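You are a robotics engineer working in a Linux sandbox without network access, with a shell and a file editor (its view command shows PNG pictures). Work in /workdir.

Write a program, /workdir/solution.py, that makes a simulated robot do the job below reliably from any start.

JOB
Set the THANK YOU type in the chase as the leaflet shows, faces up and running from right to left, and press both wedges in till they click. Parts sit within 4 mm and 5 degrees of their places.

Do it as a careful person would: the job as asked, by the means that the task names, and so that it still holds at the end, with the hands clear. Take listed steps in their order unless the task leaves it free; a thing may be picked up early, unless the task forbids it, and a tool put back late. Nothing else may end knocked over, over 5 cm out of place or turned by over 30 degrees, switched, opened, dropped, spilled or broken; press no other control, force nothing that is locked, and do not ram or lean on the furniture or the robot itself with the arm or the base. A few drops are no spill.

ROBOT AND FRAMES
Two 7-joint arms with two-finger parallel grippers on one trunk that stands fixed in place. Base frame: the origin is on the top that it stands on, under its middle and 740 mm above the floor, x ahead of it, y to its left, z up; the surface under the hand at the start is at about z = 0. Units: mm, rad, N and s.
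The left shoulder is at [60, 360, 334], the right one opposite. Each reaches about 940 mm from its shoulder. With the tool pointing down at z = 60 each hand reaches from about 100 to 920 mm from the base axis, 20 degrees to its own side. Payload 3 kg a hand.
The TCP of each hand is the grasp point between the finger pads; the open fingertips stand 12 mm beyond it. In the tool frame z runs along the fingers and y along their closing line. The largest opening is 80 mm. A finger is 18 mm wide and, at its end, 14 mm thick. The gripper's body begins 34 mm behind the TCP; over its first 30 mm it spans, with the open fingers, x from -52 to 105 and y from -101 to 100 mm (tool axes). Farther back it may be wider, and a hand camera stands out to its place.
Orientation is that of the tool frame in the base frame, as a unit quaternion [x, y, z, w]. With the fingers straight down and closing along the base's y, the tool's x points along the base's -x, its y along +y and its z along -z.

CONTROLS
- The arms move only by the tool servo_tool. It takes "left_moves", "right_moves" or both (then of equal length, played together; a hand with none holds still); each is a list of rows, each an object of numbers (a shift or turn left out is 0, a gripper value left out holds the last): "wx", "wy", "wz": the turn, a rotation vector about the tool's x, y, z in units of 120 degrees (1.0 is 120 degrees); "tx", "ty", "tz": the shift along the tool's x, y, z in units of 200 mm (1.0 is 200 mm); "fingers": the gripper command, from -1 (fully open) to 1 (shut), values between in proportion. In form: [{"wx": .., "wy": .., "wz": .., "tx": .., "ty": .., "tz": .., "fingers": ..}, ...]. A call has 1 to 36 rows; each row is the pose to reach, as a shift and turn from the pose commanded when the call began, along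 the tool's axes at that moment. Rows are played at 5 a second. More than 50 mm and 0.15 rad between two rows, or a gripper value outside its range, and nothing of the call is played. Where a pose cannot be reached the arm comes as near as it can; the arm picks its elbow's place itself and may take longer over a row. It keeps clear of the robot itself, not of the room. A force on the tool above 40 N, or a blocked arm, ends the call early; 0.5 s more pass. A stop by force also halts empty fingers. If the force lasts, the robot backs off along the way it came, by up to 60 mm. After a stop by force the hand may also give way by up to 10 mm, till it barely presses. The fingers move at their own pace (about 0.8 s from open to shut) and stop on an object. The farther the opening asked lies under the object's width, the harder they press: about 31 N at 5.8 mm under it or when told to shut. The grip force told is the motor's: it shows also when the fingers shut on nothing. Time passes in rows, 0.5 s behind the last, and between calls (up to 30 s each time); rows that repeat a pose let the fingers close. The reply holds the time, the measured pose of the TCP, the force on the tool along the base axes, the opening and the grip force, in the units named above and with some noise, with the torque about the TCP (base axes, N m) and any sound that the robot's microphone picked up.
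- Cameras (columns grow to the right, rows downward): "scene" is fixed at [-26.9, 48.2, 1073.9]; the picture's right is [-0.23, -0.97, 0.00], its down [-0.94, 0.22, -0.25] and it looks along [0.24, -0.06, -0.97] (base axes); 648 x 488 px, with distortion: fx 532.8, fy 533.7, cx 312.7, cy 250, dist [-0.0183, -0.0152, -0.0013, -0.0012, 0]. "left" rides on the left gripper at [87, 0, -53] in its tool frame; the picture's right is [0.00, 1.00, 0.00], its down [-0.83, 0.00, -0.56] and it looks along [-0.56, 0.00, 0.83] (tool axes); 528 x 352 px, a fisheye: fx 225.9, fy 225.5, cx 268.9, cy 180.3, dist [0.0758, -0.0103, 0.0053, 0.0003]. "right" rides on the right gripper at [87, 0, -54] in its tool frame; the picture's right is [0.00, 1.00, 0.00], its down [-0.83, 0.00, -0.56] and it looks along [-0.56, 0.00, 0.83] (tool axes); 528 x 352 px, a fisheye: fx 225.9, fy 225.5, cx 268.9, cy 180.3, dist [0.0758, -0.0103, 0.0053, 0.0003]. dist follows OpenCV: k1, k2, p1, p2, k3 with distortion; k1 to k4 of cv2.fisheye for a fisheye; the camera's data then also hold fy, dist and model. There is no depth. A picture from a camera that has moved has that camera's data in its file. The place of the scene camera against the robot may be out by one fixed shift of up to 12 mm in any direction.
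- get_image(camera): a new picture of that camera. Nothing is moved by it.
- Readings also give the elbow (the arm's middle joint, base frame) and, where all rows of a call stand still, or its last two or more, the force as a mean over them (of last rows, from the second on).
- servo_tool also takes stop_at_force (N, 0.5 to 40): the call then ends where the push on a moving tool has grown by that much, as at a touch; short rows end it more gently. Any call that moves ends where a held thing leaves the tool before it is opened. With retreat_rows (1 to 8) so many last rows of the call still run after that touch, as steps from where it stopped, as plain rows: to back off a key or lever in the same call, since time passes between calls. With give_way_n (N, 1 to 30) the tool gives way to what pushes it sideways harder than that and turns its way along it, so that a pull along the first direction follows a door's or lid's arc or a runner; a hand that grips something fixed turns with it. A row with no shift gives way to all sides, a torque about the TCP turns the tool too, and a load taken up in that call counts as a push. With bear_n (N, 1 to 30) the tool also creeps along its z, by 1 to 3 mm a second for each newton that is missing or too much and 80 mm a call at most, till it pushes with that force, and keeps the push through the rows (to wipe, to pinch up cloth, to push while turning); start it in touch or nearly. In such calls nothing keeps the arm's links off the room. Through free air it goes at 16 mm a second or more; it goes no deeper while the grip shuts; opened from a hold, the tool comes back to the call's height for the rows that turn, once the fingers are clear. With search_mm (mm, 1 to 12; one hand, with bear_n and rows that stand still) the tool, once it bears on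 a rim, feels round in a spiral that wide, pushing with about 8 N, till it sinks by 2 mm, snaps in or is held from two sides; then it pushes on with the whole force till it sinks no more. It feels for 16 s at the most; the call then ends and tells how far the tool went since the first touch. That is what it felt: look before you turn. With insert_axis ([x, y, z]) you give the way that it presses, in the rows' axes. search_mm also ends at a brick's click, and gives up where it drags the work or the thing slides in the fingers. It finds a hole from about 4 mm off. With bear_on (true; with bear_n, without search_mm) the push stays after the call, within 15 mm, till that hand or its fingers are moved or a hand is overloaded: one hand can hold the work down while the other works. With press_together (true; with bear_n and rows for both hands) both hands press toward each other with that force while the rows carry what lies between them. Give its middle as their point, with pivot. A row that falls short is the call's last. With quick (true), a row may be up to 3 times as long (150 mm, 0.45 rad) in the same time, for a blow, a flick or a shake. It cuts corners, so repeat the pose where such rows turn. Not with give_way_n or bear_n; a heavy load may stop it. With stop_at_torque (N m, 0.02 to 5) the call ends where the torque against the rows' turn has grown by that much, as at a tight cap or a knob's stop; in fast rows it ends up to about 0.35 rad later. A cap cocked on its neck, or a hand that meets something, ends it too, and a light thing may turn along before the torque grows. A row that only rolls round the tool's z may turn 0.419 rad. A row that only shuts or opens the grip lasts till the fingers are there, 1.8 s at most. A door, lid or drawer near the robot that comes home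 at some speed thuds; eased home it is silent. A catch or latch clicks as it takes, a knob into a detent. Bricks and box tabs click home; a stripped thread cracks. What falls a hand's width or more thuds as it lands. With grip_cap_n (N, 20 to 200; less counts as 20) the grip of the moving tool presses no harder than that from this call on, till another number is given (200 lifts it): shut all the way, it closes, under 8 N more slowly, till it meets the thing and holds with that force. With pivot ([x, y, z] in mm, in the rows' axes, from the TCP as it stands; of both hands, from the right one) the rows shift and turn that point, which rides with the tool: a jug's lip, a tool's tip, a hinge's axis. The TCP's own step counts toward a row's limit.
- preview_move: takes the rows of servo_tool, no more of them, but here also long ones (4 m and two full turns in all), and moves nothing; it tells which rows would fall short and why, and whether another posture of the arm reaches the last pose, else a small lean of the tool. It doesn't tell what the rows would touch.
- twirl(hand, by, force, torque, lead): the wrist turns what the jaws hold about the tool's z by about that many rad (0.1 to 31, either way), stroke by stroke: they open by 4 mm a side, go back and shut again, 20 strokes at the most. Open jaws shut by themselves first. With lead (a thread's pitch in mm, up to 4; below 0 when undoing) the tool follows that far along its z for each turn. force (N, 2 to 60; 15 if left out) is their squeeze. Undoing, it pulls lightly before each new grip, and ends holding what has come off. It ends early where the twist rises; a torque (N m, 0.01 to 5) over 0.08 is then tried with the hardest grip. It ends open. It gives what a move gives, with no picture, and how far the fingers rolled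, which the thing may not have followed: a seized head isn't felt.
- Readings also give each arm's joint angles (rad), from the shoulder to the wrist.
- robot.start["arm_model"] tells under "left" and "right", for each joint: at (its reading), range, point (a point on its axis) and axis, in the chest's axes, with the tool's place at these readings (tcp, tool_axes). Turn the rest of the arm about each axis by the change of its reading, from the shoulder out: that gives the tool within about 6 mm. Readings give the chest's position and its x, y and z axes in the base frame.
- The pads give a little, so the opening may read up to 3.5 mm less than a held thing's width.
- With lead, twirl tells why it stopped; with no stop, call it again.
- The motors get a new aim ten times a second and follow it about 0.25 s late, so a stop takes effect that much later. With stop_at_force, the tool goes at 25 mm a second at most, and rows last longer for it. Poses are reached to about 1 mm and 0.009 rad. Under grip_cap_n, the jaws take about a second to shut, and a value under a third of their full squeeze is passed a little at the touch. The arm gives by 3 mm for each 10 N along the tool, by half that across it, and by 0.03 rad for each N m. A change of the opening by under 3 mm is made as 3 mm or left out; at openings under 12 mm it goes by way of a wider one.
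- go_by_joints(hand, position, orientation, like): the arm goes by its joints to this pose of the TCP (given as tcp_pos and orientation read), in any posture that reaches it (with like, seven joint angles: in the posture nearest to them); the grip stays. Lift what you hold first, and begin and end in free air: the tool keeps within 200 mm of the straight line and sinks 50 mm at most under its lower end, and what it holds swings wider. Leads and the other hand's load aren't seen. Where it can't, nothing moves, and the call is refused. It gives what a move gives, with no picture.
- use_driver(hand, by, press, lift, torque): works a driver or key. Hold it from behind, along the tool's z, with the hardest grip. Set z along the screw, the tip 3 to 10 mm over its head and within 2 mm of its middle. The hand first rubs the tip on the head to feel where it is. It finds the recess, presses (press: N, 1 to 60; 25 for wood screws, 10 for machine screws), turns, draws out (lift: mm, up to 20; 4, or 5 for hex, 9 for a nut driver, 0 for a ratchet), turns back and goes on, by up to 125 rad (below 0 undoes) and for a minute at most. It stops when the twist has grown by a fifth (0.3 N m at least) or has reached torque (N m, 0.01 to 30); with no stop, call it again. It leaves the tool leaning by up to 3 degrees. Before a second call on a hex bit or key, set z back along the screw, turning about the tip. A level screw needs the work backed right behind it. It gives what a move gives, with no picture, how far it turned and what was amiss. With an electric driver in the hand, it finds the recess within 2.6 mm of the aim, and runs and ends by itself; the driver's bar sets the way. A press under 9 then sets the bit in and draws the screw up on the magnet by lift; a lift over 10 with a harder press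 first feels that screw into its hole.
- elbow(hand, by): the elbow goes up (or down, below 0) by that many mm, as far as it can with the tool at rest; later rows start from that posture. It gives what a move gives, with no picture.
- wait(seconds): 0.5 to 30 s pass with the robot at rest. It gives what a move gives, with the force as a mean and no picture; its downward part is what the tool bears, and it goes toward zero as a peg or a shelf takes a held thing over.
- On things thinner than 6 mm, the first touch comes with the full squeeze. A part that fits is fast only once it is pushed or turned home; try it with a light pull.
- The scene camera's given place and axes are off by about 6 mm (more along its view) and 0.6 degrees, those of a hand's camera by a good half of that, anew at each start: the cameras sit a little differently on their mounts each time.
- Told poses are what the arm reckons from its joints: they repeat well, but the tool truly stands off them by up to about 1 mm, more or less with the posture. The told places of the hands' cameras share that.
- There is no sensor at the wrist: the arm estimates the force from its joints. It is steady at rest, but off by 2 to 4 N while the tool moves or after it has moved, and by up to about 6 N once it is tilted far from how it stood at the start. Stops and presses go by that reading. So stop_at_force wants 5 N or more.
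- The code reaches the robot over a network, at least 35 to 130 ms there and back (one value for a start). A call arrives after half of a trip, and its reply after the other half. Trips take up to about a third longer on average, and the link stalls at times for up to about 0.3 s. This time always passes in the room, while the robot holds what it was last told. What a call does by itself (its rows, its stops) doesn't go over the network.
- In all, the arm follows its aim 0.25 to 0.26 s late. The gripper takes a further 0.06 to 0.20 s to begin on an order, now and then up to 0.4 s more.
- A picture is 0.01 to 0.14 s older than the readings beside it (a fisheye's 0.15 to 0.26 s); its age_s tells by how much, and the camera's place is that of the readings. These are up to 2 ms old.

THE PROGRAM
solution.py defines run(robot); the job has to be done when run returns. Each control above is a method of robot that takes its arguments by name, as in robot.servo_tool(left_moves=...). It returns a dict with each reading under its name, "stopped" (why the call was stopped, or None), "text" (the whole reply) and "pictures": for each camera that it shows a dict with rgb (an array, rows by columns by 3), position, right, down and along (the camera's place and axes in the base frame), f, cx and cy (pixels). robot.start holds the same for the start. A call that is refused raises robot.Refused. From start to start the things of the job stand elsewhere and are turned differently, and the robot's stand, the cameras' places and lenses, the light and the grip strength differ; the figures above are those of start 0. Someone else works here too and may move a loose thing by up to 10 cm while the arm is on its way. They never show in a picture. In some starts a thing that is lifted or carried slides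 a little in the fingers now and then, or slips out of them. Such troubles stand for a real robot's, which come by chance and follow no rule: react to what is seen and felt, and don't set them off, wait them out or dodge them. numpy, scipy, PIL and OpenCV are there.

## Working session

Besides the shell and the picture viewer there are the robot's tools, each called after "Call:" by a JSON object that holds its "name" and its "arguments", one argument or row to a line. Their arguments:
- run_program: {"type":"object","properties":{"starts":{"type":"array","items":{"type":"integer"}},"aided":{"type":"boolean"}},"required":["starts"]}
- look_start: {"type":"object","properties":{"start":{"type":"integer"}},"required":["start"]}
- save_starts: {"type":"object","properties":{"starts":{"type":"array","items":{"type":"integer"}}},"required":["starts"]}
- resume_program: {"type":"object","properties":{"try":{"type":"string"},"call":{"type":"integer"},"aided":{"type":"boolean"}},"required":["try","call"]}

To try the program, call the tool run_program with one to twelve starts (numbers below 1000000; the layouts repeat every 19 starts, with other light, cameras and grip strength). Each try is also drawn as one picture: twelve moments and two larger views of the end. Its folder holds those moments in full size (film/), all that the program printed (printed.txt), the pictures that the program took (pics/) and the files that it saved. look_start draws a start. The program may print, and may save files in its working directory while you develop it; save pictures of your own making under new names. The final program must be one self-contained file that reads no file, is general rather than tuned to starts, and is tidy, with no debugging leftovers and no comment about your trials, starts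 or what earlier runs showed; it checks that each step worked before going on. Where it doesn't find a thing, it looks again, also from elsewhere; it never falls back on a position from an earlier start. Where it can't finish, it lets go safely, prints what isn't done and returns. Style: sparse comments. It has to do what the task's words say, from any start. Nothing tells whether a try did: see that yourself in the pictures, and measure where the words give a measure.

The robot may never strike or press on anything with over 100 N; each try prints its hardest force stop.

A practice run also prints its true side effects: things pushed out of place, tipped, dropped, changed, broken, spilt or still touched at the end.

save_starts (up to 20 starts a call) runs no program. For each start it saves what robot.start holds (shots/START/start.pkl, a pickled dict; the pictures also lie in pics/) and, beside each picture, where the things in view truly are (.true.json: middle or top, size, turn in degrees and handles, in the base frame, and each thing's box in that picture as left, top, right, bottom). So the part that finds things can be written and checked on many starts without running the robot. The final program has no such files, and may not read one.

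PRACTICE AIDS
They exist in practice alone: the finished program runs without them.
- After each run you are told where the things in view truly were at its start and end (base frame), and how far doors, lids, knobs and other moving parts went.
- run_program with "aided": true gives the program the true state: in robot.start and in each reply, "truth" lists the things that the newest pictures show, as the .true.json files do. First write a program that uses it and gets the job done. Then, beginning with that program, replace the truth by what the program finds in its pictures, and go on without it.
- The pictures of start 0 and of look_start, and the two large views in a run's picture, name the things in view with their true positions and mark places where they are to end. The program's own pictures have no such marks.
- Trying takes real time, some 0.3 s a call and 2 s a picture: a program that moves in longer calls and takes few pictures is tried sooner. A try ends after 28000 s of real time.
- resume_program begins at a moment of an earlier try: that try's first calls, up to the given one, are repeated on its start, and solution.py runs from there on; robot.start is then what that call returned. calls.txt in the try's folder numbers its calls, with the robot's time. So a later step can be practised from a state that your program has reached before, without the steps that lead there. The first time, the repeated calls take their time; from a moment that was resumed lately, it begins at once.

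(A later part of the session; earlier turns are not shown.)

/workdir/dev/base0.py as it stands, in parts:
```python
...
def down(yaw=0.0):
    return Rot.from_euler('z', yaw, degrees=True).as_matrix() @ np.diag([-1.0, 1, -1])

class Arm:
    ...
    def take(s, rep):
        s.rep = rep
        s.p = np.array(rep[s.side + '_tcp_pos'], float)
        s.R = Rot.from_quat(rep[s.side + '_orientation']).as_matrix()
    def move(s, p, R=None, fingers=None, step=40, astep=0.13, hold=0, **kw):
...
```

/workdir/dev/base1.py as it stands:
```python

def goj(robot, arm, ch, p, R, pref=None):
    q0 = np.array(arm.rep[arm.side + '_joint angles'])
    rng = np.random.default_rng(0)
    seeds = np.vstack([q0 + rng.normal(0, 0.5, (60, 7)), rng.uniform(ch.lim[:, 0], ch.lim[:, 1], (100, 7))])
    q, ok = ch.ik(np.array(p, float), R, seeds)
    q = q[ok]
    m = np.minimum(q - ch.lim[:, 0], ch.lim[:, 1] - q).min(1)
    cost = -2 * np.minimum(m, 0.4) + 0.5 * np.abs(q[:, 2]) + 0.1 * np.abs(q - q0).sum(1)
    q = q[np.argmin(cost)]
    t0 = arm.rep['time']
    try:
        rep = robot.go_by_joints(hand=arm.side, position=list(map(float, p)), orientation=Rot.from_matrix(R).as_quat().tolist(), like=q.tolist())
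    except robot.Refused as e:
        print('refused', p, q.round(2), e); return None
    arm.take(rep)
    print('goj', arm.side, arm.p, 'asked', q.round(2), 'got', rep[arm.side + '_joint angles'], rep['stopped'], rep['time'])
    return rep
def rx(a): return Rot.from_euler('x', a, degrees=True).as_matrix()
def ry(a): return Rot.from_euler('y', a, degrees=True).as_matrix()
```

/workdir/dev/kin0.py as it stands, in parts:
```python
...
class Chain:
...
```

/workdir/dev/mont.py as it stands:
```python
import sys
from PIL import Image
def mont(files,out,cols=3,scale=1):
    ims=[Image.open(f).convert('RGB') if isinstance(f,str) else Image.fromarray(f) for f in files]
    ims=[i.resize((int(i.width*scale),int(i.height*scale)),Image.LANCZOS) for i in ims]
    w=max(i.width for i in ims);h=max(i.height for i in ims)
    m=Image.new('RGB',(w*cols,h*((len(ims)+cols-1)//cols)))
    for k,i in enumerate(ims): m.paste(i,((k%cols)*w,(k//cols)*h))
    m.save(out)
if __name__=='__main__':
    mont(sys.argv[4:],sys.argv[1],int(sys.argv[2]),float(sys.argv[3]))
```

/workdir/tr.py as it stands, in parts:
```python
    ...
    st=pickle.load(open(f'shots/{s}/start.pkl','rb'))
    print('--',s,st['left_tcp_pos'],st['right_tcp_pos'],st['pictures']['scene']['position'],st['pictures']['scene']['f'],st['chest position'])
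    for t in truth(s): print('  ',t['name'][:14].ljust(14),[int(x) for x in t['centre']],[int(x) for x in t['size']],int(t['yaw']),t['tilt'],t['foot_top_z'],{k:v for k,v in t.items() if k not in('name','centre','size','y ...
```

View /workdir/pics/b.png

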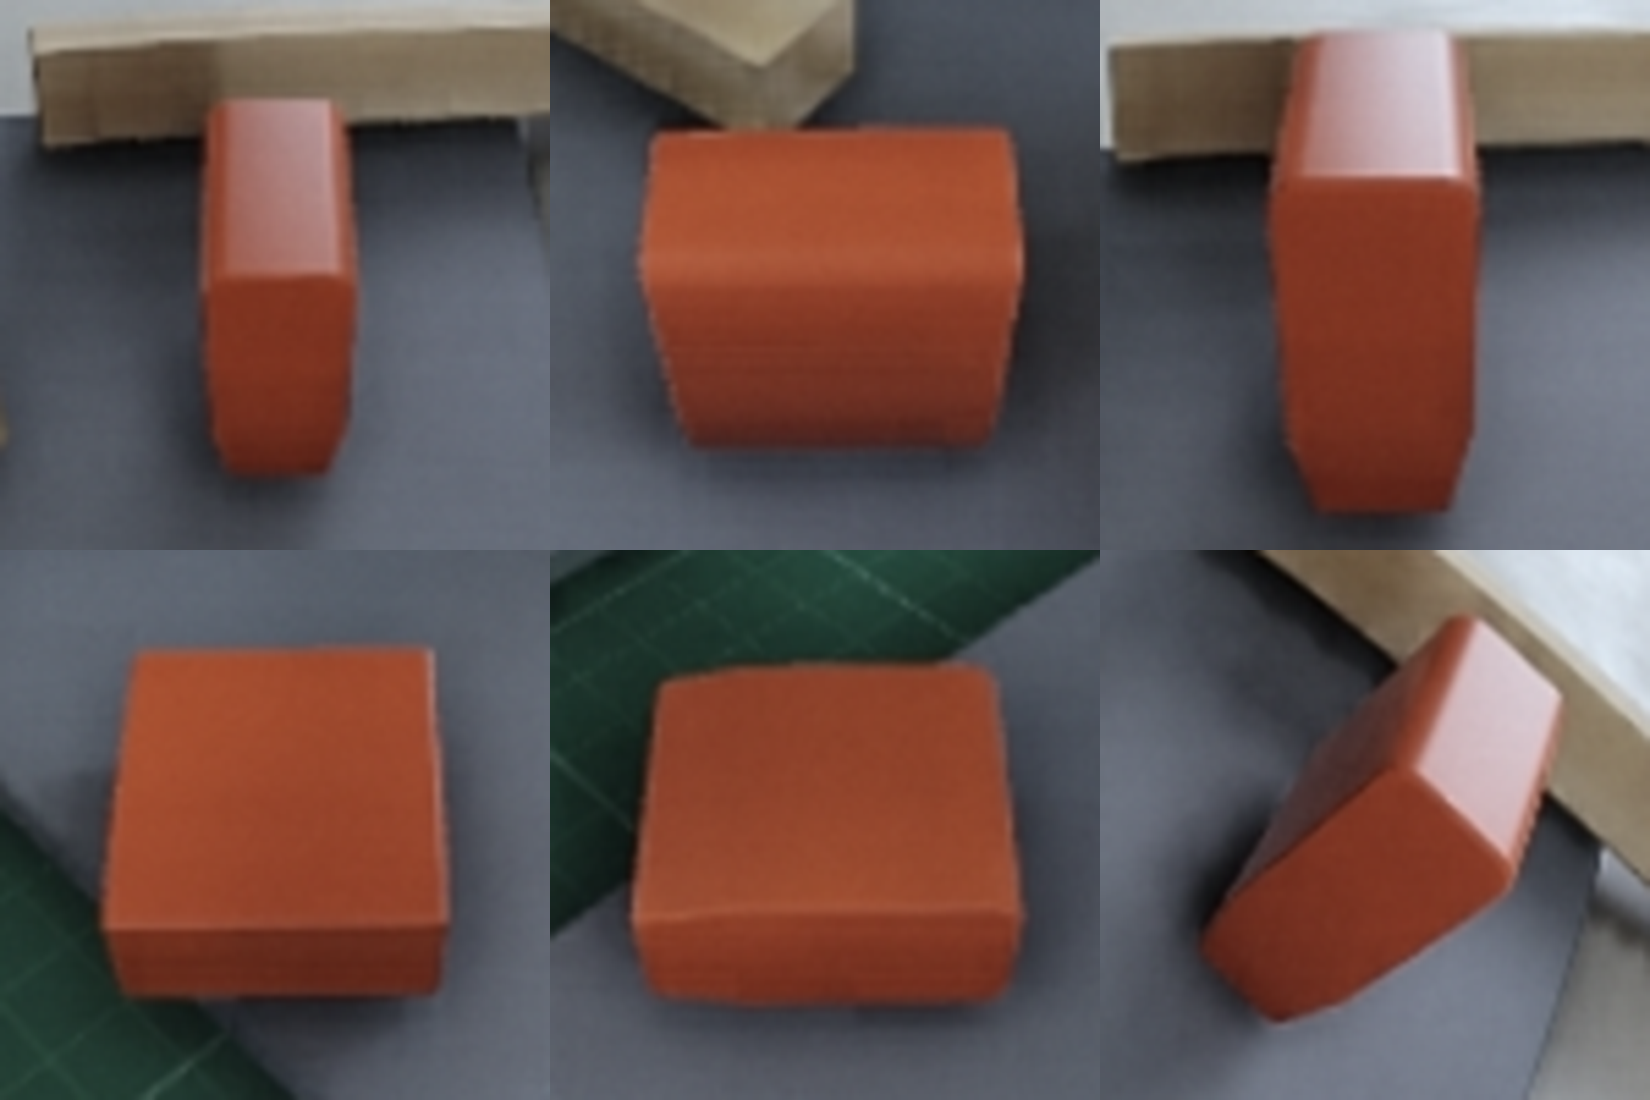

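```bash
cd /workdir && cat > dev/vis0.py <<'E'
import numpy as np, cv2, pickle
from scipy.spatial.transform import Rotation as Rot
from scipy.optimize import least_squares
from scipy.ndimage import map_coordinates
np.set_printoptions(precision=2,suppress=True,linewidth=160)
class View:
    def __init__(s,pic):
        s.pic=pic; s.rgb=pic['rgb'].astype(np.float32)
        s.R0=Rot.from_matrix(np.array([pic['right'],pic['down'],pic['along']]).T).as_matrix(); s.p0=np.array(pic['position'],float)
        s.set(np.zeros(6))
    def set(s,c):
        s.p=s.p0+s.R0@c[:3]; s.R=s.R0@Rot.from_rotvec(c[3:]/100).as_matrix()
    def project(s,P):
        q=(P-s.p)@s.R; r=np.hypot(q[...,0],q[...,1])+1e-9; t=np.arctan2(r,q[...,2]); k=s.pic['dist']; t2=t*t
        d=t*(1+t2*(k[0]+t2*(k[1]+t2*(k[2]+t2*k[3]))))/r
        return np.stack([q[...,0]*d*s.pic['f']+s.pic['cx'],q[...,1]*d*s.pic['fy']+s.pic['cy']],-1)
    def sample(s,uv):
        return np.stack([map_coordinates(s.rgb[...,c],[uv[...,1],uv[...,0]],order=3,mode='nearest') for c in range(3)],-1)
    def ray(s,uv):
        uv=np.array(uv,float); x=(uv[...,0]-s.pic['cx'])/s.pic['f']; y=(uv[...,1]-s.pic['cy'])/s.pic['fy']; d=np.hypot(x,y)+1e-9
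        t=d.copy(); k=s.pic['dist']
        for i in range(12): t2=t*t; t=d/(1+t2*(k[0]+t2*(k[1]+t2*(k[2]+t2*k[3]))))
        return np.stack([np.sin(t)*x/d,np.sin(t)*y/d,np.cos(t)],-1)@s.R.T
    def plane(s,o,ex,ey,w,h,res):
        u,v=np.meshgrid(np.arange(-w/2,w/2+1e-6,res),np.arange(-h/2,h/2+1e-6,res))
        uv=s.project(np.array(o)+u[...,None]*np.array(ex)+v[...,None]*np.array(ey)).astype(np.float32)
        return cv2.remap(s.rgb,uv[...,0],uv[...,1],cv2.INTER_CUBIC).clip(0,255)
def load(f):
    return pickle.load(open(f,'rb'))
E
cat > dev/t2.py <<'E'
import sys; sys.path.insert(0,'dev')
from vis0 import *
from mont import mont
log=load('runs/004_start0/log.pkl')
V=[View(l[2]['pictures']['right']) for l in log if l[0]=='chase']
names='x y yaw a b A B h fl'.split()
par=np.array([340,-70,0,67,78.5,81,92.5,19,4]+[0]*6,float)
def edges(p):
    x,y,yaw,a,b,A,B,h,fl=p[:9]; out=[]
    R=Rot.from_euler('z',yaw,degrees=True).as_matrix()
    t=np.linspace(-.9,.9,30)
    for k,(aa,bb,z) in enumerate(((a,b,h),(A,B,h),(a,b,fl))):
        for n,(P,T) in enumerate([(np.c_[t*0+aa,t*bb],[0,1]),(np.c_[t*0-aa,t*bb],[0,1]),(np.c_[t*aa,t*0+bb],[1,0]),(np.c_[t*aa,t*0-bb],[1,0])]):
            N=np.array([[1,0,0],[-1,0,0],[0,1,0],[0,-1,0]])[n]*(1 if k==1 else -1)
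            out.append((np.c_[P,t*0+z]@R.T+[x,y,0],np.tile(R@(T+[0]),(30,1)),np.tile(R@N,(30,1)),np.full(30,k*4+n)))
    return [np.concatenate(c) for c in zip(*out)]
for L in (9,6,4,2.5,2,1.5,1.5):
    obs=[]
    P,T,N,K=edges(par)
    for v in V:
        v.set(par[9:]); uv=v.project(P); t=v.project(P+T*.5)-uv; t/=np.linalg.norm(t,axis=1)[:,None]; n=t[:,::-1]*[1,-1]
        facing=((v.p-P)*N).sum(1)>0
        ok=np.where(K>=8,facing,~facing)   # silhouettes of the frame
        ok&=(uv>8).all(1)&(uv<[520,344]).all(1)&(np.hypot(*(uv-[268,180]).T)<250)&~((uv[:,1]>240)&(abs(uv[:,0]-268)>80))
        s=np.arange(-L-.5,L+.51,.25); pr=v.sample(uv[:,None]+s[None,:,None]*n[:,None]).mean(-1)
        g=np.abs(pr[:,4:]-pr[:,:-4]); i=g.argmax(1); ok&=(i>0)&(i<g.shape[1]-1)&(g.max(1)>6)
        i=i.clip(1,g.shape[1]-2); r=np.arange(len(i)); a,b,c=g[r,i-1],g[r,i],g[r,i+1]
        off=s[i+2]+.25*.5*(a-c)/(a-2*b+c-1e-9)
        obs.append((ok,uv+off[:,None]*n,n))
    def res(p,split=False):
        P=edges(p)[0]; o=[]
        for v,(ok,q,n) in zip(V,obs):
            v.set(p[9:]); o.append(((v.project(P)-q)*n).sum(1)[ok])
        if split: return o
        pri=(p[3:9]-[67,78.5,81,92.5,19,4])*([20]*6 if L>3 else [0.01,0.01,0.01,0.01,5,0.01])
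        return np.concatenate(o+[pri])
    par=least_squares(res,par,loss='soft_l1',f_scale=.3).x
    print(L,par,np.median(abs(res(par))))
ims=[]
for v,(ok,q,n),r in zip(V,obs,res(par,True)):
    print({int(k):round(float(np.median(r[K[ok]==k])),2) for k in set(K[ok])})
    im=v.plane([par[0],par[1],19],[0,-1,0],[-1,0,0],220,200,.3).astype(np.uint8); ims.append(im)
mont(ims,'pics/a.png',3,.9)
np.save('dev/he0.npy',par[9:])
E
python3 dev/t2.py
```

```text
9 [338.88 -70.08  -0.49  67.33  78.51  81.01  92.2   15.97   4.16  -1.75  -2.19   9.49   0.06   0.55   1.21] 0.6905455693538765
6 [339.48 -69.57  -0.38  67.27  78.52  80.72  92.4   18.93   7.73  -0.32   0.43   7.7    0.17   0.27   0.97] 0.47376542147698053
4 [339.55 -69.14  -0.5   67.03  78.57  80.52  92.38  18.85   7.8    0.18   1.24   8.24   0.52   0.15   1.06] 0.4259334825883365
2.5 [339.58 -68.99  -0.52  67.02  78.56  80.28  92.12  19.     7.86   0.28   1.36   8.42   0.54   0.18   1.03] 0.3722151156998367
2 [339.63 -68.97  -0.51  67.05  78.54  80.27  92.08  19.     7.9    0.25   1.32   8.46   0.51   0.21   1.01] 0.36417641913341225
1.5 [339.61 -69.04  -0.64  67.12  78.52  80.3   92.07  19.     7.88   0.25   1.21   8.53   0.46   0.11   1.2 ] 0.31054572454152357
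1.5 [339.64 -69.05  -0.62  67.14  78.5   80.35  92.01  19.     7.85   0.19   1.18   8.62   0.43   0.14   1.17] 0.3008364155403126
{4: -0.19, 6: 0.14, 7: -0.34, 8: 0.11, 9: -0.44, 10: 0.35, 11: 0.02}
{1: 0.24, 4: 0.68, 6: -0.31, 7: -0.52, 8: 0.32, 10: -0.2, 11: 0.05}
{1: -0.38, 4: -0.29, 6: 0.99, 7: 0.23, 8: -0.68, 10: 1.28, 11: 0.74}
{2: 0.29, 4: 0.77, 5: 0.0, 6: -0.12, 7: 0.04, 8: 0.15, 9: 0.08, 11: 0.04}
{4: -0.85, 5: -0.0, 6: -1.32, 7: 0.14, 8: -1.03, 9: 0.07, 10: 0.33, 11: -0.05}
```

View /workdir/pics/a.png

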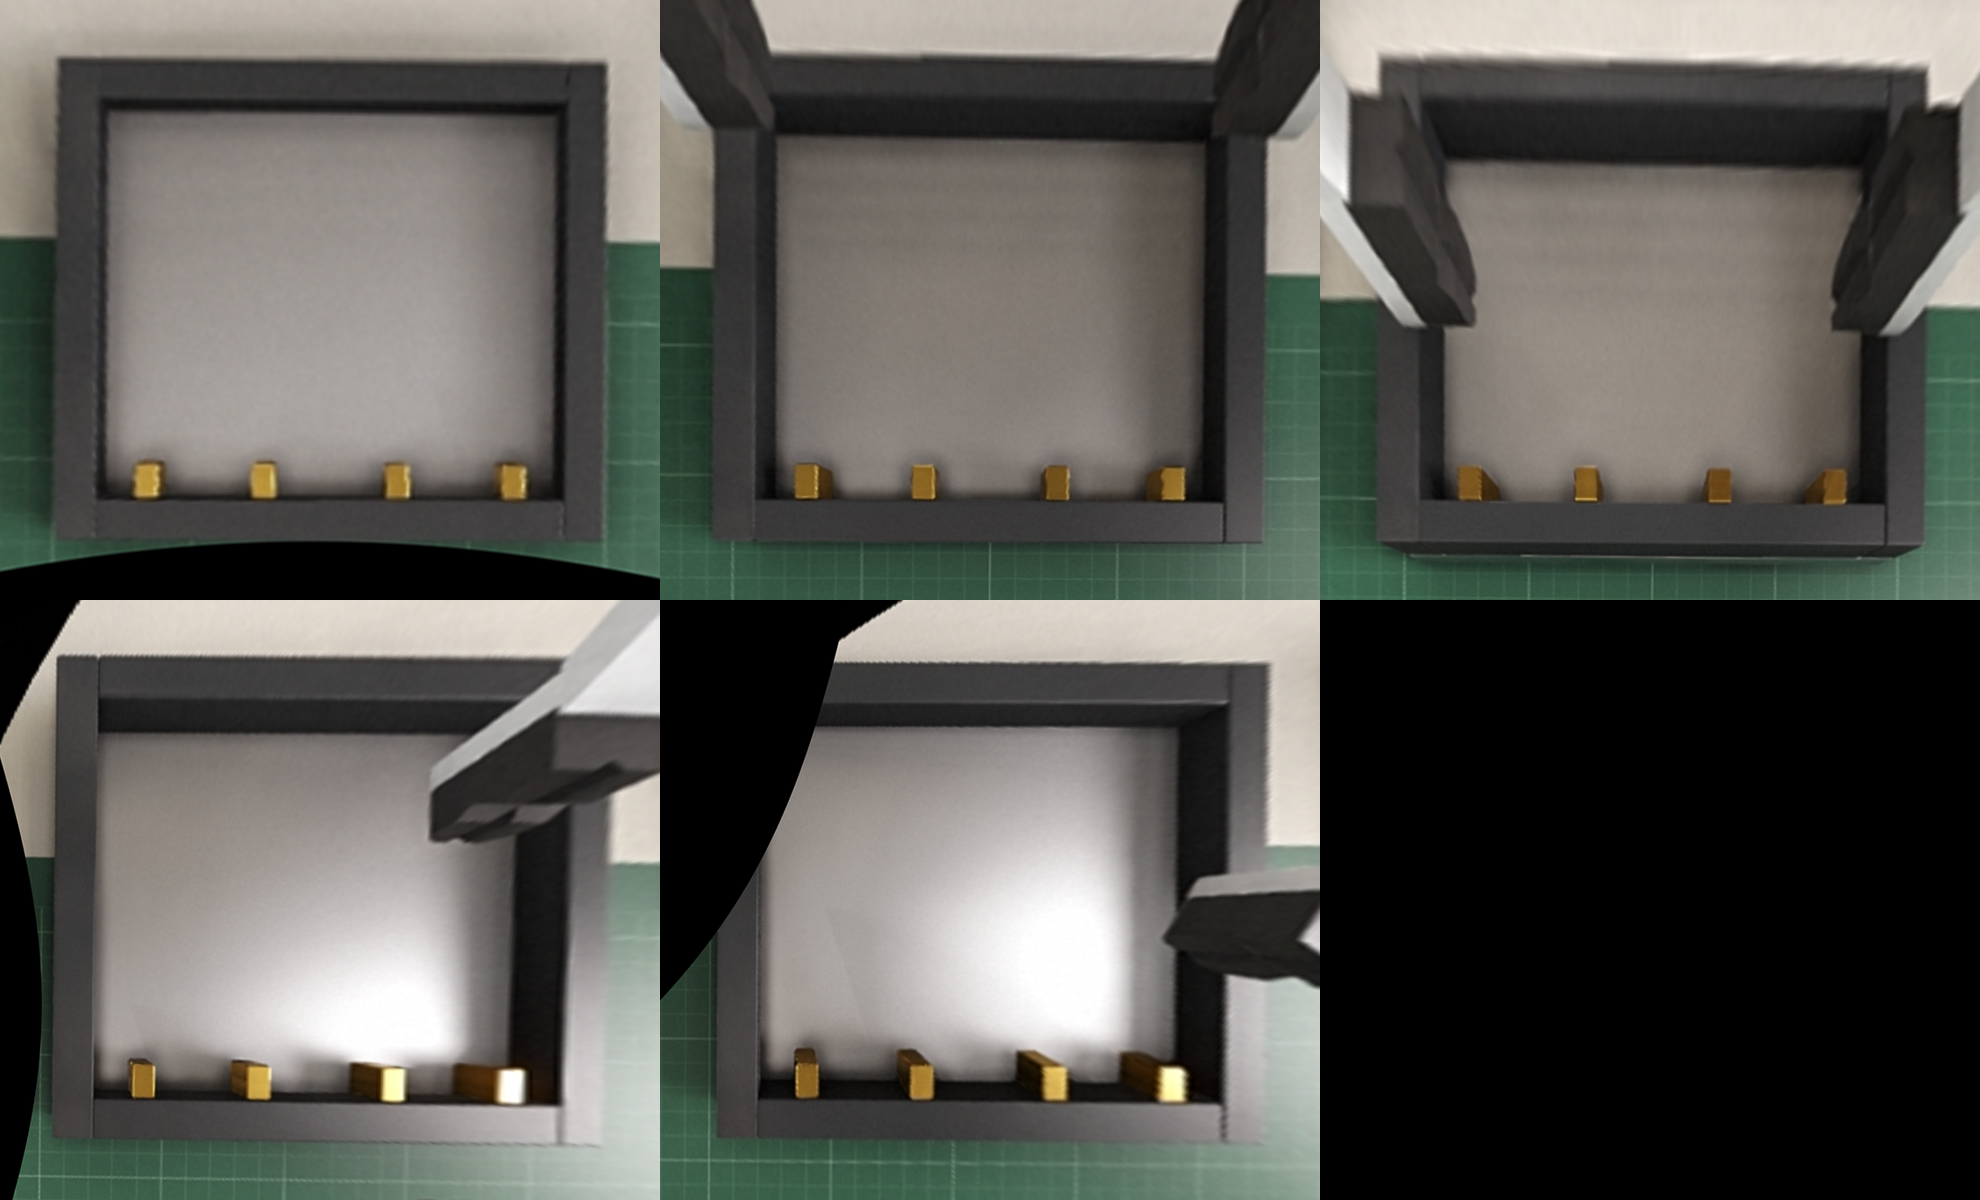

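```bash
cd /workdir && cat dev/base0.py dev/kin0.py dev/base1.py | sed 's/0.5 \* np.abs(q\[:, 2\])/0.5 * np.abs(q[:, 2]) + 0.6 * np.abs(q[:, 4])/' > dev/base2.py; cp dev/base2.py solution.py; cat >> solution.py <<'E'

import time
def run(robot):
    L, R = Arm(robot, 'left'), Arm(robot, 'right')
    ch = {'left': Chain(robot.start, 'left'), 'right': Chain(robot.start, 'right')}
    log = []
    def snap(a, tag):
        a.take(robot.wait(seconds=0.5))
        rep = robot.get_image(camera=a.side)
        log.append((tag, a.side, rep, a.rep))
    c = np.array([340, -70, 0.])
    R.move([420, -317, 300]); L.move([450, 260, 330])
    for a, yaws in ((R, (0, 90, 170)), (L, (0, -90, -170))):
        for yaw in yaws:
            for h, t, d in ((150, 20, 0), (100, 0, 10), (70, 20, -20), (70, -15, -20)):
                T = down(yaw) @ ry(t)
                p = c + [0, 0, h] - down(yaw)[:, 0] * d
                goj(robot, a, ch[a.side], p, T)
                snap(a, 'chase')
            goj(robot, a, ch[a.side], c + [0, 0, 150], down(yaw))
        if a is R:
            goj(robot, a, ch['right'], c + [0, 0, 100], down(90))
            a.move(a.p, fingers=1, hold=5)
            snap(a, 'closed')
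            print('closed', a.rep['right_gripper_width'])
            for tgt in ([345, -72, 60], [345, -71, 60], [346, -71, 60], [346, -71.5, 59.5]):
                for i in range(3):
                    a.move(tgt, down(90)); print(tgt, a.p, Rot.from_matrix(down(90).T @ a.R).as_rotvec(degrees=True).round(2), a.rep['right_wrist_force'])
            for xy in ([340, -70], [414, -70], [220, -70], [440, -70]):
                a.move(xy + [45], down(90))
                r = a.move(xy + [5], down(90), step=2, stop_at_force=6)
                print('touch', a.p, r['stopped'], r['right_wrist_force'], r['time'])
                r = robot.wait(seconds=0.5); a.take(r); print(a.p, r['right_wrist_force'])
                if xy[0] == 340: print(r['text'])
                a.move(xy + [45], down(90))
            a.move([340, -70, 45], down(90))
            r = a.move([340, -70, 22], down(90))
            r = a.move([340, -170, 22], down(90), step=3, stop_at_force=15); print('side', a.p, r['stopped'], r['right_wrist_force'])
            r = a.move([340, -70, 22], down(90))
            r = a.move([340, -70, 150], down(90), fingers=-1)
            snap(a, 'after')
            goj(robot, a, ch['right'], [400, -350, 300], down(0))
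    pickle.dump(log, open('log.pkl', 'wb'))
E
```

```text
(no output)
```

Call:
{"name": "run_program", "arguments": {
  "starts": [0,4],
  "aided": true
}}

```text
start 0: the program ran to its end; ended at 145 s after 120 calls; force stops 1, the hardest at 66 N; side effects: none; picture: runs/006_start0/film.png
truly, at the start (base frame, mm): letter t block middle [369.0, 238.0, 20.0], turned -92.0 degrees; letter h block middle [290.0, 108.0, 20.0], turned -92.0 degrees; letter a block middle [468.0, 343.0, 18.0], turned -20.0 degrees; letter n block middle [443.0, 170.0, 20.0], turned -92.0 degrees; letter k block middle [295.0, 306.0, 20.0], turned -92.0 degrees; spacer bar middle [359.0, -284.0, 16.0], turned 18.0 degrees; heart ornament middle [368.0, 172.0, 20.0], turned -92.0 degrees; letter y block middle [478.0, 260.0, 20.0], turned -17.0 degrees; letter o block middle [473.0, 96.0, 20.0], turned 30.0 degrees; letter u block middle [191.0, 258.0, 12.0], turned -37.0 degrees; flower ornament middle [174.0, 134.0, 12.0], turned 60.0 degrees; spacer bar middle [253.0, -394.0, 16.0], turned -94.0 degrees; locking wedge middle [296.0, -363.0, 16.0], turned 15.0 degrees; locking wedge middle [308.0, -399.0, 16.0], turned -163.0 degrees; type leaflet middle [611.0, -92.0, 133.0], turned -89.0 degrees; type chase middle [340.0, -70.0, 10.0], turned -90.0 degrees
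truly, at the end (base frame, mm): letter t block middle [369.0, 238.0, 20.0], turned -92.0 degrees; letter h block middle [290.0, 108.0, 20.0], turned -92.0 degrees; letter k block middle [295.0, 306.0, 20.0], turned -92.0 degrees; spacer bar middle [359.0, -284.0, 16.0], turned 18.0 degrees; heart ornament middle [368.0, 172.0, 20.0], turned -92.0 degrees; letter o block middle [473.0, 96.0, 20.0], turned 30.0 degrees; letter u block middle [191.0, 258.0, 12.0], turned -37.0 degrees; flower ornament middle [174.0, 134.0, 12.0], turned 60.0 degrees; spacer bar middle [253.0, -394.0, 16.0], turned -94.0 degrees; locking wedge middle [296.0, -363.0, 16.0], turned 15.0 degrees; locking wedge middle [308.0, -399.0, 16.0], turned -163.0 degrees; type chase middle [340.0, -99.0, 10.0], turned -90.0 degrees; type leaflet middle [611.0, -92.0, 133.0], turned -89.0 degrees; furniture board middle [343.0, -362.0, 4.0], turned -87.0 degrees; type board middle [368.0, 204.0, 4.0], turned -92.0 degrees
was asked; the commanded pose now lies on the row's line, as far along as the tool got [0.6, -0.6, 1.6] 87.5
[439.3 -69.6  12.8] [0.4, -0.4, 1.7]
side [ 340.3 -168.1   22.8] None [1.0, 8.8, 1.4]
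goj right [ 400.7 -349.4  300.5] asked [ 0.02 -0.62  0.01  2.75  0.    1.02  0.03] got [0.023, -0.625, 0.007, 2.749, 0.007, 1.014, 0.023] None 105.0
goj left [339.2 -70.4 149.9] asked [0.9  0.28 0.01 2.18 0.34 0.92 0.68] got [0.916, 0.278, 0.005, 2.185, 0.346, 0.922, 0.674] None 107.1
goj left [350.4 -70.   99.7] asked [ 0.99  0.32 -0.01  2.33  0.01  0.49  0.97] got [1.0, 0.323, -0.023, 2.332, 0.017, 0.487, 0.96] None 109.6
goj left [320.3 -70.3  70.2] asked [ 0.97  0.43 -0.    2.22  0.43  0.75  0.61] got [0.942, 0.428, 0.021, 2.218, 0.41, 0.745, 0.623] None 112.0
goj left [320.1 -69.8  69.6] asked [ 1.7   0.44 -0.59  2.45 -0.01  0.21  1.18] got [1.691, 0.438, -0.585, 2.456, -0.014, 0.206, 1.175] None 115.2
goj left [339.6 -70.1 149.7] asked [ 1.06  0.19 -0.06  2.35  0.02  0.6   0.98] got [1.047, 0.194, -0.051, 2.353, 0.01, 0.597, 0.99] None 118.1
goj left [340.  -69.8 149.5] asked [ 1.05  0.32 -0.01  2.11 -0.2   1.03 -0.4 ] got [0.997, 0.318, 0.051, 2.112, -0.222, 1.026, -0.38] None 120.8
goj left [340.3 -80.2  99.7] asked [ 1.01  0.33 -0.    2.32  0.    0.49 -0.57] got [0.955, 0.33, 0.047, 2.32, -0.03, 0.497, -0.545] None 123.4
goj left [339.8 -50.2  70.1] asked [ 1.02  0.44 -0.01  2.17 -0.24  0.84 -0.36] got [1.002, 0.445, 0.017, 2.171, -0.253, 0.843, -0.354] None 125.8
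goj left [339.9 -50.5  70. ] asked [ 0.45  0.4   0.46  2.52 -0.02  0.06 -0.69] got [0.433, 0.4, 0.471, 2.52, -0.042, 0.063, -0.675] None 128.7
goj left [339.8 -69.7 150.1] asked [ 0.98  0.19  0.02  2.35 -0.01  0.6  -0.57] got [0.946, 0.192, 0.047, 2.354, -0.021, 0.595, -0.559] None 131.5
goj left [339.9 -70.  150.1] asked [ 1.02  0.18  0.01  2.39 -0.67  0.54 -1.36] got [0.948, 0.18, 0.082, 2.395, -0.695, 0.543, -1.344] None 133.3
goj left [330.3 -71.8  99.9] asked [ 1.01  0.3   0.01  2.37 -0.    0.47 -1.95] got [1.028, 0.304, -0.016, 2.365, 0.0, 0.476, -1.951] None 136.1
goj left [359.7 -66.8  70.1] asked [ 1.79  0.54 -0.72  2.39  0.02  0.24 -1.83] got [1.745, 0.52, -0.689, 2.389, -0.047, 0.248, -1.784] None 139.2
goj left [359.6 -67.2  70.2] asked [ 0.92  0.44  0.    2.21  0.39  0.65 -2.38] got [0.867, 0.438, 0.049, 2.21, 0.356, 0.651, -2.356] None 142.5
goj left [339.6 -70.  150.7] asked [ 1.    0.19 -0.    2.35  0.    0.6  -1.97] got [0.984, 0.19, 0.01, 2.354, -0.005, 0.595, -1.97] None 145.0

start 4: the program ran to its end; ended at 150 s after 120 calls; force stops 0; side effects: none; picture: runs/006_start4/film.png
truly, at the start (base frame, mm): letter t block middle [350.0, 244.0, 20.0], turned -90.0 degrees; letter h block middle [448.0, 111.0, 20.0], turned -151.0 degrees; letter a block middle [467.0, 355.0, 17.0], turned 138.0 degrees; letter n block middle [426.0, 178.0, 20.0], turned -90.0 degrees; letter k block middle [174.0, 123.0, 12.0], turned 62.0 degrees; spacer bar middle [425.0, -333.0, 16.0], turned -101.0 degrees; heart ornament middle [350.0, 178.0, 20.0], turned -90.0 degrees; letter y block middle [441.0, 255.0, 20.0], turned -169.0 degrees; letter o block middle [350.0, 112.0, 20.0], turned -90.0 degrees; letter u block middle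 [174.0, 208.0, 12.0], turned 92.0 degrees; flower ornament middle [274.0, 178.0, 20.0], turned -90.0 degrees; spacer bar middle [350.0, -383.0, 16.0], turned -98.0 degrees; locking wedge middle [275.0, -224.0, 16.0], turned 59.0 degrees; locking wedge middle [259.0, -310.0, 16.0], turned -156.0 degrees; type leaflet middle [591.0, -157.0, 133.0], turned -88.0 degrees; type chase middle [340.0, -70.0, 10.0], turned -90.0 degrees
truly, at the end (base frame, mm): letter k block middle [174.0, 123.0, 12.0], turned 62.0 degrees; spacer bar middle [425.0, -333.0, 16.0], turned -101.0 degrees; heart ornament middle [350.0, 178.0, 20.0], turned -90.0 degrees; letter o block middle [350.0, 112.0, 20.0], turned -90.0 degrees; letter u block middle [174.0, 208.0, 12.0], turned 92.0 degrees; flower ornament middle [274.0, 178.0, 20.0], turned -90.0 degrees; spacer bar middle [350.0, -383.0, 16.0], turned -98.0 degrees; locking wedge middle [275.0, -224.0, 16.0], turned 59.0 degrees; locking wedge middle [259.0, -310.0, 16.0], turned -156.0 degrees; type chase middle [340.0, -97.0, 10.0], turned -90.0 degrees; type leaflet middle [598.0, -156.0, 133.0], turned -89.0 degrees; furniture board middle [350.0, -320.0, 4.0], turned -90.0 degrees; type board middle [350.0, 210.0, 4.0], turned -90.0 degrees
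as asked; the commanded pose now lies on the row's line, as far along as the tool got [0.0, -0.5, 0.1] 91.4
[439.3 -69.3  32.4] [0.1, -0.5, 0.3]
side [ 340.7 -166.9   22.8] None [0.6, 7.5, 0.6]
goj right [ 400.4 -349.9  299.8] asked [ 0.01 -0.63  0.02  2.75  0.01  1.02  0.02] got [0.012, -0.621, 0.017, 2.747, 0.014, 1.018, 0.019] None 109.0
goj left [339.6 -69.7 150.1] asked [0.9  0.28 0.02 2.18 0.34 0.92 0.68] got [0.881, 0.278, 0.038, 2.187, 0.333, 0.922, 0.684] None 111.2
goj left [349.8 -70.1  99.9] asked [ 0.98  0.32  0.    2.33 -0.    0.49  0.98] got [0.962, 0.321, 0.014, 2.334, -0.005, 0.489, 0.983] None 113.7
goj left [320.1 -70.1  70.6] asked [0.93 0.43 0.04 2.22 0.4  0.74 0.63] got [0.923, 0.428, 0.04, 2.218, 0.4, 0.744, 0.634] None 116.5
goj left [320.  -69.8  69.6] asked [ 1.71  0.44 -0.59  2.46 -0.    0.21  1.17] got [1.696, 0.44, -0.588, 2.454, -0.01, 0.209, 1.178] None 119.6
goj left [340.  -69.8 149.5] asked [ 1.06  0.19 -0.06  2.35  0.02  0.6   0.98] got [1.035, 0.194, -0.04, 2.353, 0.009, 0.597, 0.99] None 122.6
goj left [340.1 -69.6 149.9] asked [ 1.04  0.32  0.    2.11 -0.2   1.03 -0.39] got [0.977, 0.318, 0.072, 2.11, -0.229, 1.031, -0.375] None 125.2
goj left [339.9 -80.1 100. ] asked [ 1.01  0.33 -0.    2.32  0.    0.49 -0.57] got [0.976, 0.328, 0.028, 2.323, -0.024, 0.492, -0.545] None 127.9
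goj left [339.9 -49.7  69.4] asked [ 1.02  0.44 -0.    2.17 -0.24  0.84 -0.36] got [0.998, 0.445, 0.019, 2.175, -0.253, 0.838, -0.353] None 130.3
goj left [339.7 -50.6  70.3] asked [ 0.45  0.4   0.46  2.52 -0.03  0.06 -0.68] got [0.438, 0.398, 0.466, 2.52, -0.051, 0.063, -0.667] None 133.3
goj left [339.9 -70.2 150.3] asked [ 0.99  0.19 -0.    2.35  0.    0.6  -0.58] got [1.002, 0.19, -0.007, 2.354, -0.005, 0.593, -0.569] None 136.2
goj left [340.  -70.5 150.1] asked [ 1.04  0.18 -0.01  2.4  -0.67  0.54 -1.36] got [1.0, 0.18, 0.031, 2.395, -0.674, 0.541, -1.361] None 138.0
goj left [330.6 -71.7 100.2] asked [ 1.01  0.3   0.    2.37 -0.    0.47 -1.95] got [1.028, 0.302, -0.016, 2.367, 0.005, 0.471, -1.957] None 141.0
goj left [359.7 -66.5  69.9] asked [ 1.75  0.52 -0.7   2.39 -0.05  0.24 -1.78] got [1.712, 0.508, -0.667, 2.389, -0.126, 0.244, -1.721] None 144.1
goj left [359.9 -66.2  69.7] asked [ 0.77  0.44  0.14  2.22  0.29  0.63 -2.31] got [0.775, 0.442, 0.136, 2.215, 0.288, 0.637, -2.309] None 147.5
goj left [339.8 -69.5 150.2] asked [ 0.98  0.19  0.01  2.35 -0.    0.6  -1.97] got [0.948, 0.192, 0.045, 2.353, -0.017, 0.599, -1.96] None 149.9
```

```bash
cd /workdir; ls runs; d=$(ls -d runs/*start0|tail -1); grep -v ^goj $d/printed.txt
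```

```text
002_start1
003_start0
004_start0
005_start8
006_start0
006_start4
closed 0.0
[345, -72, 60] [344.8 -72.   60. ] [-0.08  0.08 -0.16] [0.5, 0.7, 1.7]
[345, -72, 60] [344.9 -72.4  60. ] [-0.08  0.08 -0.  ] [0.6, 0.7, 1.3]
[345, -72, 60] [345.6 -71.9  59.9] [-0.   -0.32 -0.  ] [-0.2, -0.1, 1.6]
[345, -71, 60] [344.7 -70.5  60. ] [ 0.41  0.24 -0.  ] [1.0, 1.1, 0.6]
[345, -71, 60] [345.  -71.3  60. ] [-0.08  0.08 -0.  ] [0.4, 0.5, 0.2]
[345, -71, 60] [345.2 -71.4  60.2] [-0.08  0.08 -0.  ] [0.1, 1.0, 0.1]
[346, -71, 60] [345.5 -70.7  59.8] [ 0.08 -0.41 -0.  ] [0.3, 0.1, 0.0]
[346, -71, 60] [346.5 -70.6  59.8] [-0.08  0.08 -0.  ] [-0.2, 0.1, 0.3]
[346, -71, 60] [346.5 -70.7  59.8] [-0.08  0.08 -0.  ] [-0.2, 0.2, 0.2]
[346, -71.5, 59.5] [345.2 -71.5  59.7] [-0.08  0.08 -0.  ] [1.0, 0.2, 0.8]
[346, -71.5, 59.5] [346.2 -71.8  59.8] [-0.08  0.08 -0.  ] [0.6, -0.1, 1.4]
[346, -71.5, 59.5] [346.2 -72.2  59.7] [ 0.08 -0.4   0.08] [0.1, -0.3, 0.4]
touch [340.  -70.   20.2] stopped in row 15 (right hand): the force on the tool passed its limit at 66 N (the readings are from after the stop); the commanded pose is now the measured one [-0.3, 0.1, 1.1] 66.8
[340.2 -69.9  19.7] [-0.7, -0.2, 1.3]
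time: 67.8
left_tcp_pos: [450.4, 260.5, 329.4]
left_orientation: [0.0, 1.0, -0.001, -0.001]
left_wrist_force: [1.0, 0.5, -2.7]
left_mean force: [1.01, 0.49, -2.69]
left_torque: [-0.05, 0.06, 0.0]
left_gripper_width: 80.0
left_grasp_force: 0.1
left_joint angles: [0.113, -0.442, 0.127, 2.527, 0.065, 1.056, 0.197]
left_elbow: [-2.1, 356.9, 655.0]
right_tcp_pos: [340.2, -69.9, 19.7]
right_orientation: [-0.707, 0.707, 0.0, 0.0]
right_wrist_force: [-0.7, -0.2, 1.3]
right_mean force: [-0.54, -0.2, 1.45]
right_torque: [-0.16, 0.02, -0.03]
right_gripper_width: 0.0
right_grasp_force: 0.1
right_joint angles: [0.778, 0.368, 0.014, 2.662, -0.047, 0.112, -0.731]
right_elbow: [194.8, -225.0, 598.9]
chest position: [0.1, 0.1, 333.9]
chest axes: [[1.0, 0.0, 0.0], [0.0, 1.0, 0.0], [0.0, 0.0, 1.0]]
stops so far: 1, the hardest at 66 N
touch [414.4 -69.9  31.6] stopped in row 9 (right hand): the force on the tool changed by as much as was asked; the commanded pose now lies on the row's line, as far along as the tool got [0.4, -0.8, 0.9] 72.0
[414.4 -69.9  31.6] [0.4, -0.9, 0.7]
touch [220.3 -69.8  12.6] stopped in row 19 (right hand): the force on the tool changed by as much as was asked; the commanded pose now lies on the row's line, as far along as the tool got [0.1, -0.8, 0.0] 79.7
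[220.3 -69.8  12.6] [0.0, -0.8, 0.2]
touch [439.3 -69.6  12.8] stopped in row 18 (right hand): the force on the tool changed by as much as was asked; the commanded pose now lies on the row's line, as far along as the tool got [0.6, -0.6, 1.6] 87.5
[439.3 -69.6  12.8] [0.4, -0.4, 1.7]
side [ 340.3 -168.1   22.8] None [1.0, 8.8, 1.4]
```

```bash
cd /workdir; grep -v ^goj runs/006_start4/printed.txt | grep -E "touch|^\[" | cut -c1-250; sed -i "s#^log=.*#log=load(sys.argv[1]); side=sys.argv[2]#; s#^V=.*#V=[View(l[2]['pictures'][side]) for l in log if l[0]=='chase' and l[1]==side]#; s/19,4\]/19,7]/g; s/^    print(L,par/    if L<2: print(L,par/; s/mont(ims,'pics\/a.png',3,.9)/mont(ims,'pics\/a.png',5,.5)/" dev/t2.py; sed -i "s/^par=np.array(\[340,-70,/par=np.array([340,float(sys.argv[3]),/" dev/t2.py;  python3 dev/t2.py runs/006_start0/log.pkl right -70; python3 dev/t2.py runs/006_start0/log.pkl left -99 | head -2;  python3 dev/t2.py runs/006_start4/log.pkl left -97 | head -2; python3 dev/t2.py runs/006_start4/log.pkl right -70
```

```text
[345, -72, 60] [345.  -72.1  60.1] [ 0.32 -0.    0.32] [0.2, 0.6, -0.4]
[345, -72, 60] [344.7 -72.2  60.1] [-0.16  0.   -0.16] [0.9, -0.1, -0.3]
[345, -72, 60] [344.9 -72.2  60.1] [-0.16  0.   -0.16] [1.0, -0.1, -0.1]
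[345, -71, 60] [345.9 -70.7  59.3] [ 0.32 -0.    0.32] [0.5, -0.8, -1.2]
[345, -71, 60] [343.9 -71.   60.8] [-0.16  0.   -0.16] [1.0, -1.4, -1.9]
[345, -71, 60] [345.1 -70.7  59.5] [-0.16  0.   -0.16] [1.5, -1.6, -1.5]
[346, -71, 60] [346.6 -70.9  60.1] [ 0.32 -0.    0.32] [0.9, -0.2, -1.2]
[346, -71, 60] [345.4 -71.9  59.6] [-0.16  0.   -0.16] [1.9, -0.2, -0.6]
[346, -71, 60] [346.5 -70.8  60.7] [-0.16  0.   -0.16] [0.9, -0.1, -1.2]
[346, -71.5, 59.5] [346.6 -70.8  59.5] [ 0.32 -0.    0.32] [1.4, 0.0, 0.2]
[346, -71.5, 59.5] [345.2 -71.9  59.8] [-0.16  0.   -0.16] [0.1, 0.6, -2.4]
[346, -71.5, 59.5] [346.2 -71.6  59.1] [-0.24 -0.08 -0.16] [0.2, -1.3, -1.1]
touch [340.3 -69.7  19.4] stopped in row 15 (right hand): the force on the tool changed by as much as was asked; the commanded pose now lies on the row's line, as far along as the tool got [1.1, 0.7, 0.5] 70.1
[340.3 -69.7  19.4] [1.0, 0.5, 0.2]
touch [413.4 -70.   31.2] stopped in row 10 (right hand): the force on the tool changed by as much as was asked; the commanded pose now lies on the row's line, as far along as the tool got [0.8, 1.6, 0.2] 76.2
[413.4 -70.   31.2] [0.2, 1.0, 0.3]
touch [219.9 -70.1  12.3] stopped in row 20 (right hand): the force on the tool changed by as much as was asked; the commanded pose now lies on the row's line, as far along as the tool got [1.9, -1.2, -1.7] 84.8
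[219.9 -70.1  12.3] [1.8, -1.1, -1.4]
touch [439.3 -69.2  32.4] stopped in row 8 (right hand): the force on the tool changed by as much as was asked; the commanded pose now lies on the row's line, as far along as the tool got [0.0, -0.5, 0.1] 91.4
[439.3 -69.3  32.4] [0.1, -0.5, 0.3]
1.5 [339.88 -69.32   0.05  67.1   78.69  80.9   92.31  18.01   6.95   0.67   1.03   8.85   0.39   0.15   0.2 ] 0.23288848775980664
1.5 [339.88 -69.31   0.05  67.11  78.69  80.9   92.31  18.02   6.95   0.68   1.04   8.84   0.39   0.15   0.2 ] 0.23333126648100488
{4: -0.03, 5: -0.16, 6: -0.22, 7: -0.58, 8: 0.19, 9: 0.05, 10: -0.05, 11: -0.01}
{1: -0.05, 4: -0.44, 5: -0.28, 6: -0.1, 7: -0.72, 8: 0.14, 10: 0.05, 11: -0.17}
{1: -0.27, 4: 0.23, 5: 0.45, 6: 0.07, 7: -0.29, 8: 0.33, 10: 0.42, 11: 0.44}
{1: -0.39, 4: -0.38, 6: -0.02, 7: -0.56, 8: -0.49, 10: 0.04, 11: -0.34}
{4: 0.1, 5: 0.2, 6: -0.0, 7: -0.05, 8: 0.4, 9: 0.17, 10: 0.23, 11: 0.01}
{4: 0.14, 5: -0.03, 6: -0.28, 7: -0.02, 8: 0.42, 9: 0.09, 10: -0.02, 11: 0.11}
{3: 0.09, 4: -0.2, 5: -0.12, 6: -0.45, 7: 0.55, 8: 0.16, 9: -0.2, 10: -0.09}
{3: 0.37, 4: -0.02, 5: 0.19, 6: -0.11, 8: 0.26, 9: -0.03, 10: 0.43}
{4: 0.48, 5: 0.32, 6: 0.01, 7: -0.07, 8: 0.23, 9: 0.13, 10: 0.02, 11: 0.23}
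{0: -0.52, 4: -0.13, 5: -0.62, 6: -0.17, 7: -0.67, 9: 0.1, 10: -0.05, 11: -0.15}
{0: -0.51, 4: 0.04, 5: 0.15, 6: 0.36, 7: -0.25, 9: -0.2, 10: 0.37, 11: 0.04}
{0: -0.37, 5: 0.01, 6: -0.39, 7: 0.03, 9: -0.05, 10: 0.05, 11: 0.38}
1.5 [341.02 -97.71   0.01  66.79  78.29  80.42  91.93  18.81   8.08   1.05  -0.73   3.85  -0.62   0.15  -0.33] 0.2434698820034521
1.5 [341.   -97.72   0.01  66.8   78.28  80.45  91.93  18.81   8.09   1.02  -0.71   3.87  -0.61   0.16  -0.33] 0.24025337509173766
1.5 [340.67 -96.58   0.26  67.09  78.69  80.63  92.21  18.68   7.23  -0.    -3.49  -3.64  -0.09   0.31   0.05] 0.18608332543391684
1.5 [340.67 -96.58   0.26  67.09  78.69  80.63  92.21  18.68   7.23  -0.    -3.49  -3.64  -0.09   0.31   0.05] 0.18564273231932646
1.5 [340.08 -69.38   0.21  66.95  78.52  80.83  92.22  18.47   7.48   1.74  -1.05  -3.39  -0.05   0.02  -0.13] 0.24982546737279815
1.5 [340.07 -69.38   0.21  66.95  78.52  80.83  92.21  18.47   7.49   1.74  -1.05  -3.38  -0.05   0.02  -0.13] 0.2510740803166847
{4: -0.05, 5: 0.46, 6: -0.09, 7: -0.04, 8: 0.28, 9: 0.37, 10: -0.0, 11: 0.16}
{1: -0.46, 4: 0.1, 5: 0.28, 6: 0.23, 7: 0.12, 8: 0.13, 10: 0.12, 11: 0.43}
{1: -0.12, 4: 0.17, 6: -0.23, 7: 0.29, 8: 0.28, 10: -0.09, 11: 0.1}
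{1: -0.01, 4: 0.26, 6: -0.4, 7: -0.23, 8: -0.11, 10: -0.41, 11: -0.06}
{4: -0.06, 5: 0.9, 6: 0.07, 7: 0.52, 8: 0.28, 9: 0.11, 10: -0.03, 11: -0.37}
{3: 0.01, 4: -0.23, 5: -0.14, 6: 0.23, 7: 0.37, 8: 0.22, 9: 0.02, 10: 0.17}
{3: -0.26, 4: -0.3, 5: -0.45, 6: 0.08, 7: 0.52, 8: -0.03, 9: -0.14, 10: 0.04}
{3: -0.11, 4: -0.43, 5: -0.24, 6: -0.63, 8: -0.1, 9: -0.28, 10: 0.34}
{4: 0.18, 5: -0.04, 6: 0.07, 7: -0.49, 8: 0.09, 9: -0.02, 10: -0.15, 11: -0.11}
{0: -0.16, 4: 0.4, 5: -0.51, 6: -0.26, 7: -0.49, 9: 0.1, 10: -0.28, 11: -0.13}
{0: -0.1, 5: 0.01, 6: 0.42, 7: -0.07, 9: 0.09, 10: 0.24, 11: 0.18}
{0: -0.29, 5: 0.34, 6: 0.12, 7: -0.4, 9: 0.31, 10: 0.35, 11: 0.12}
```

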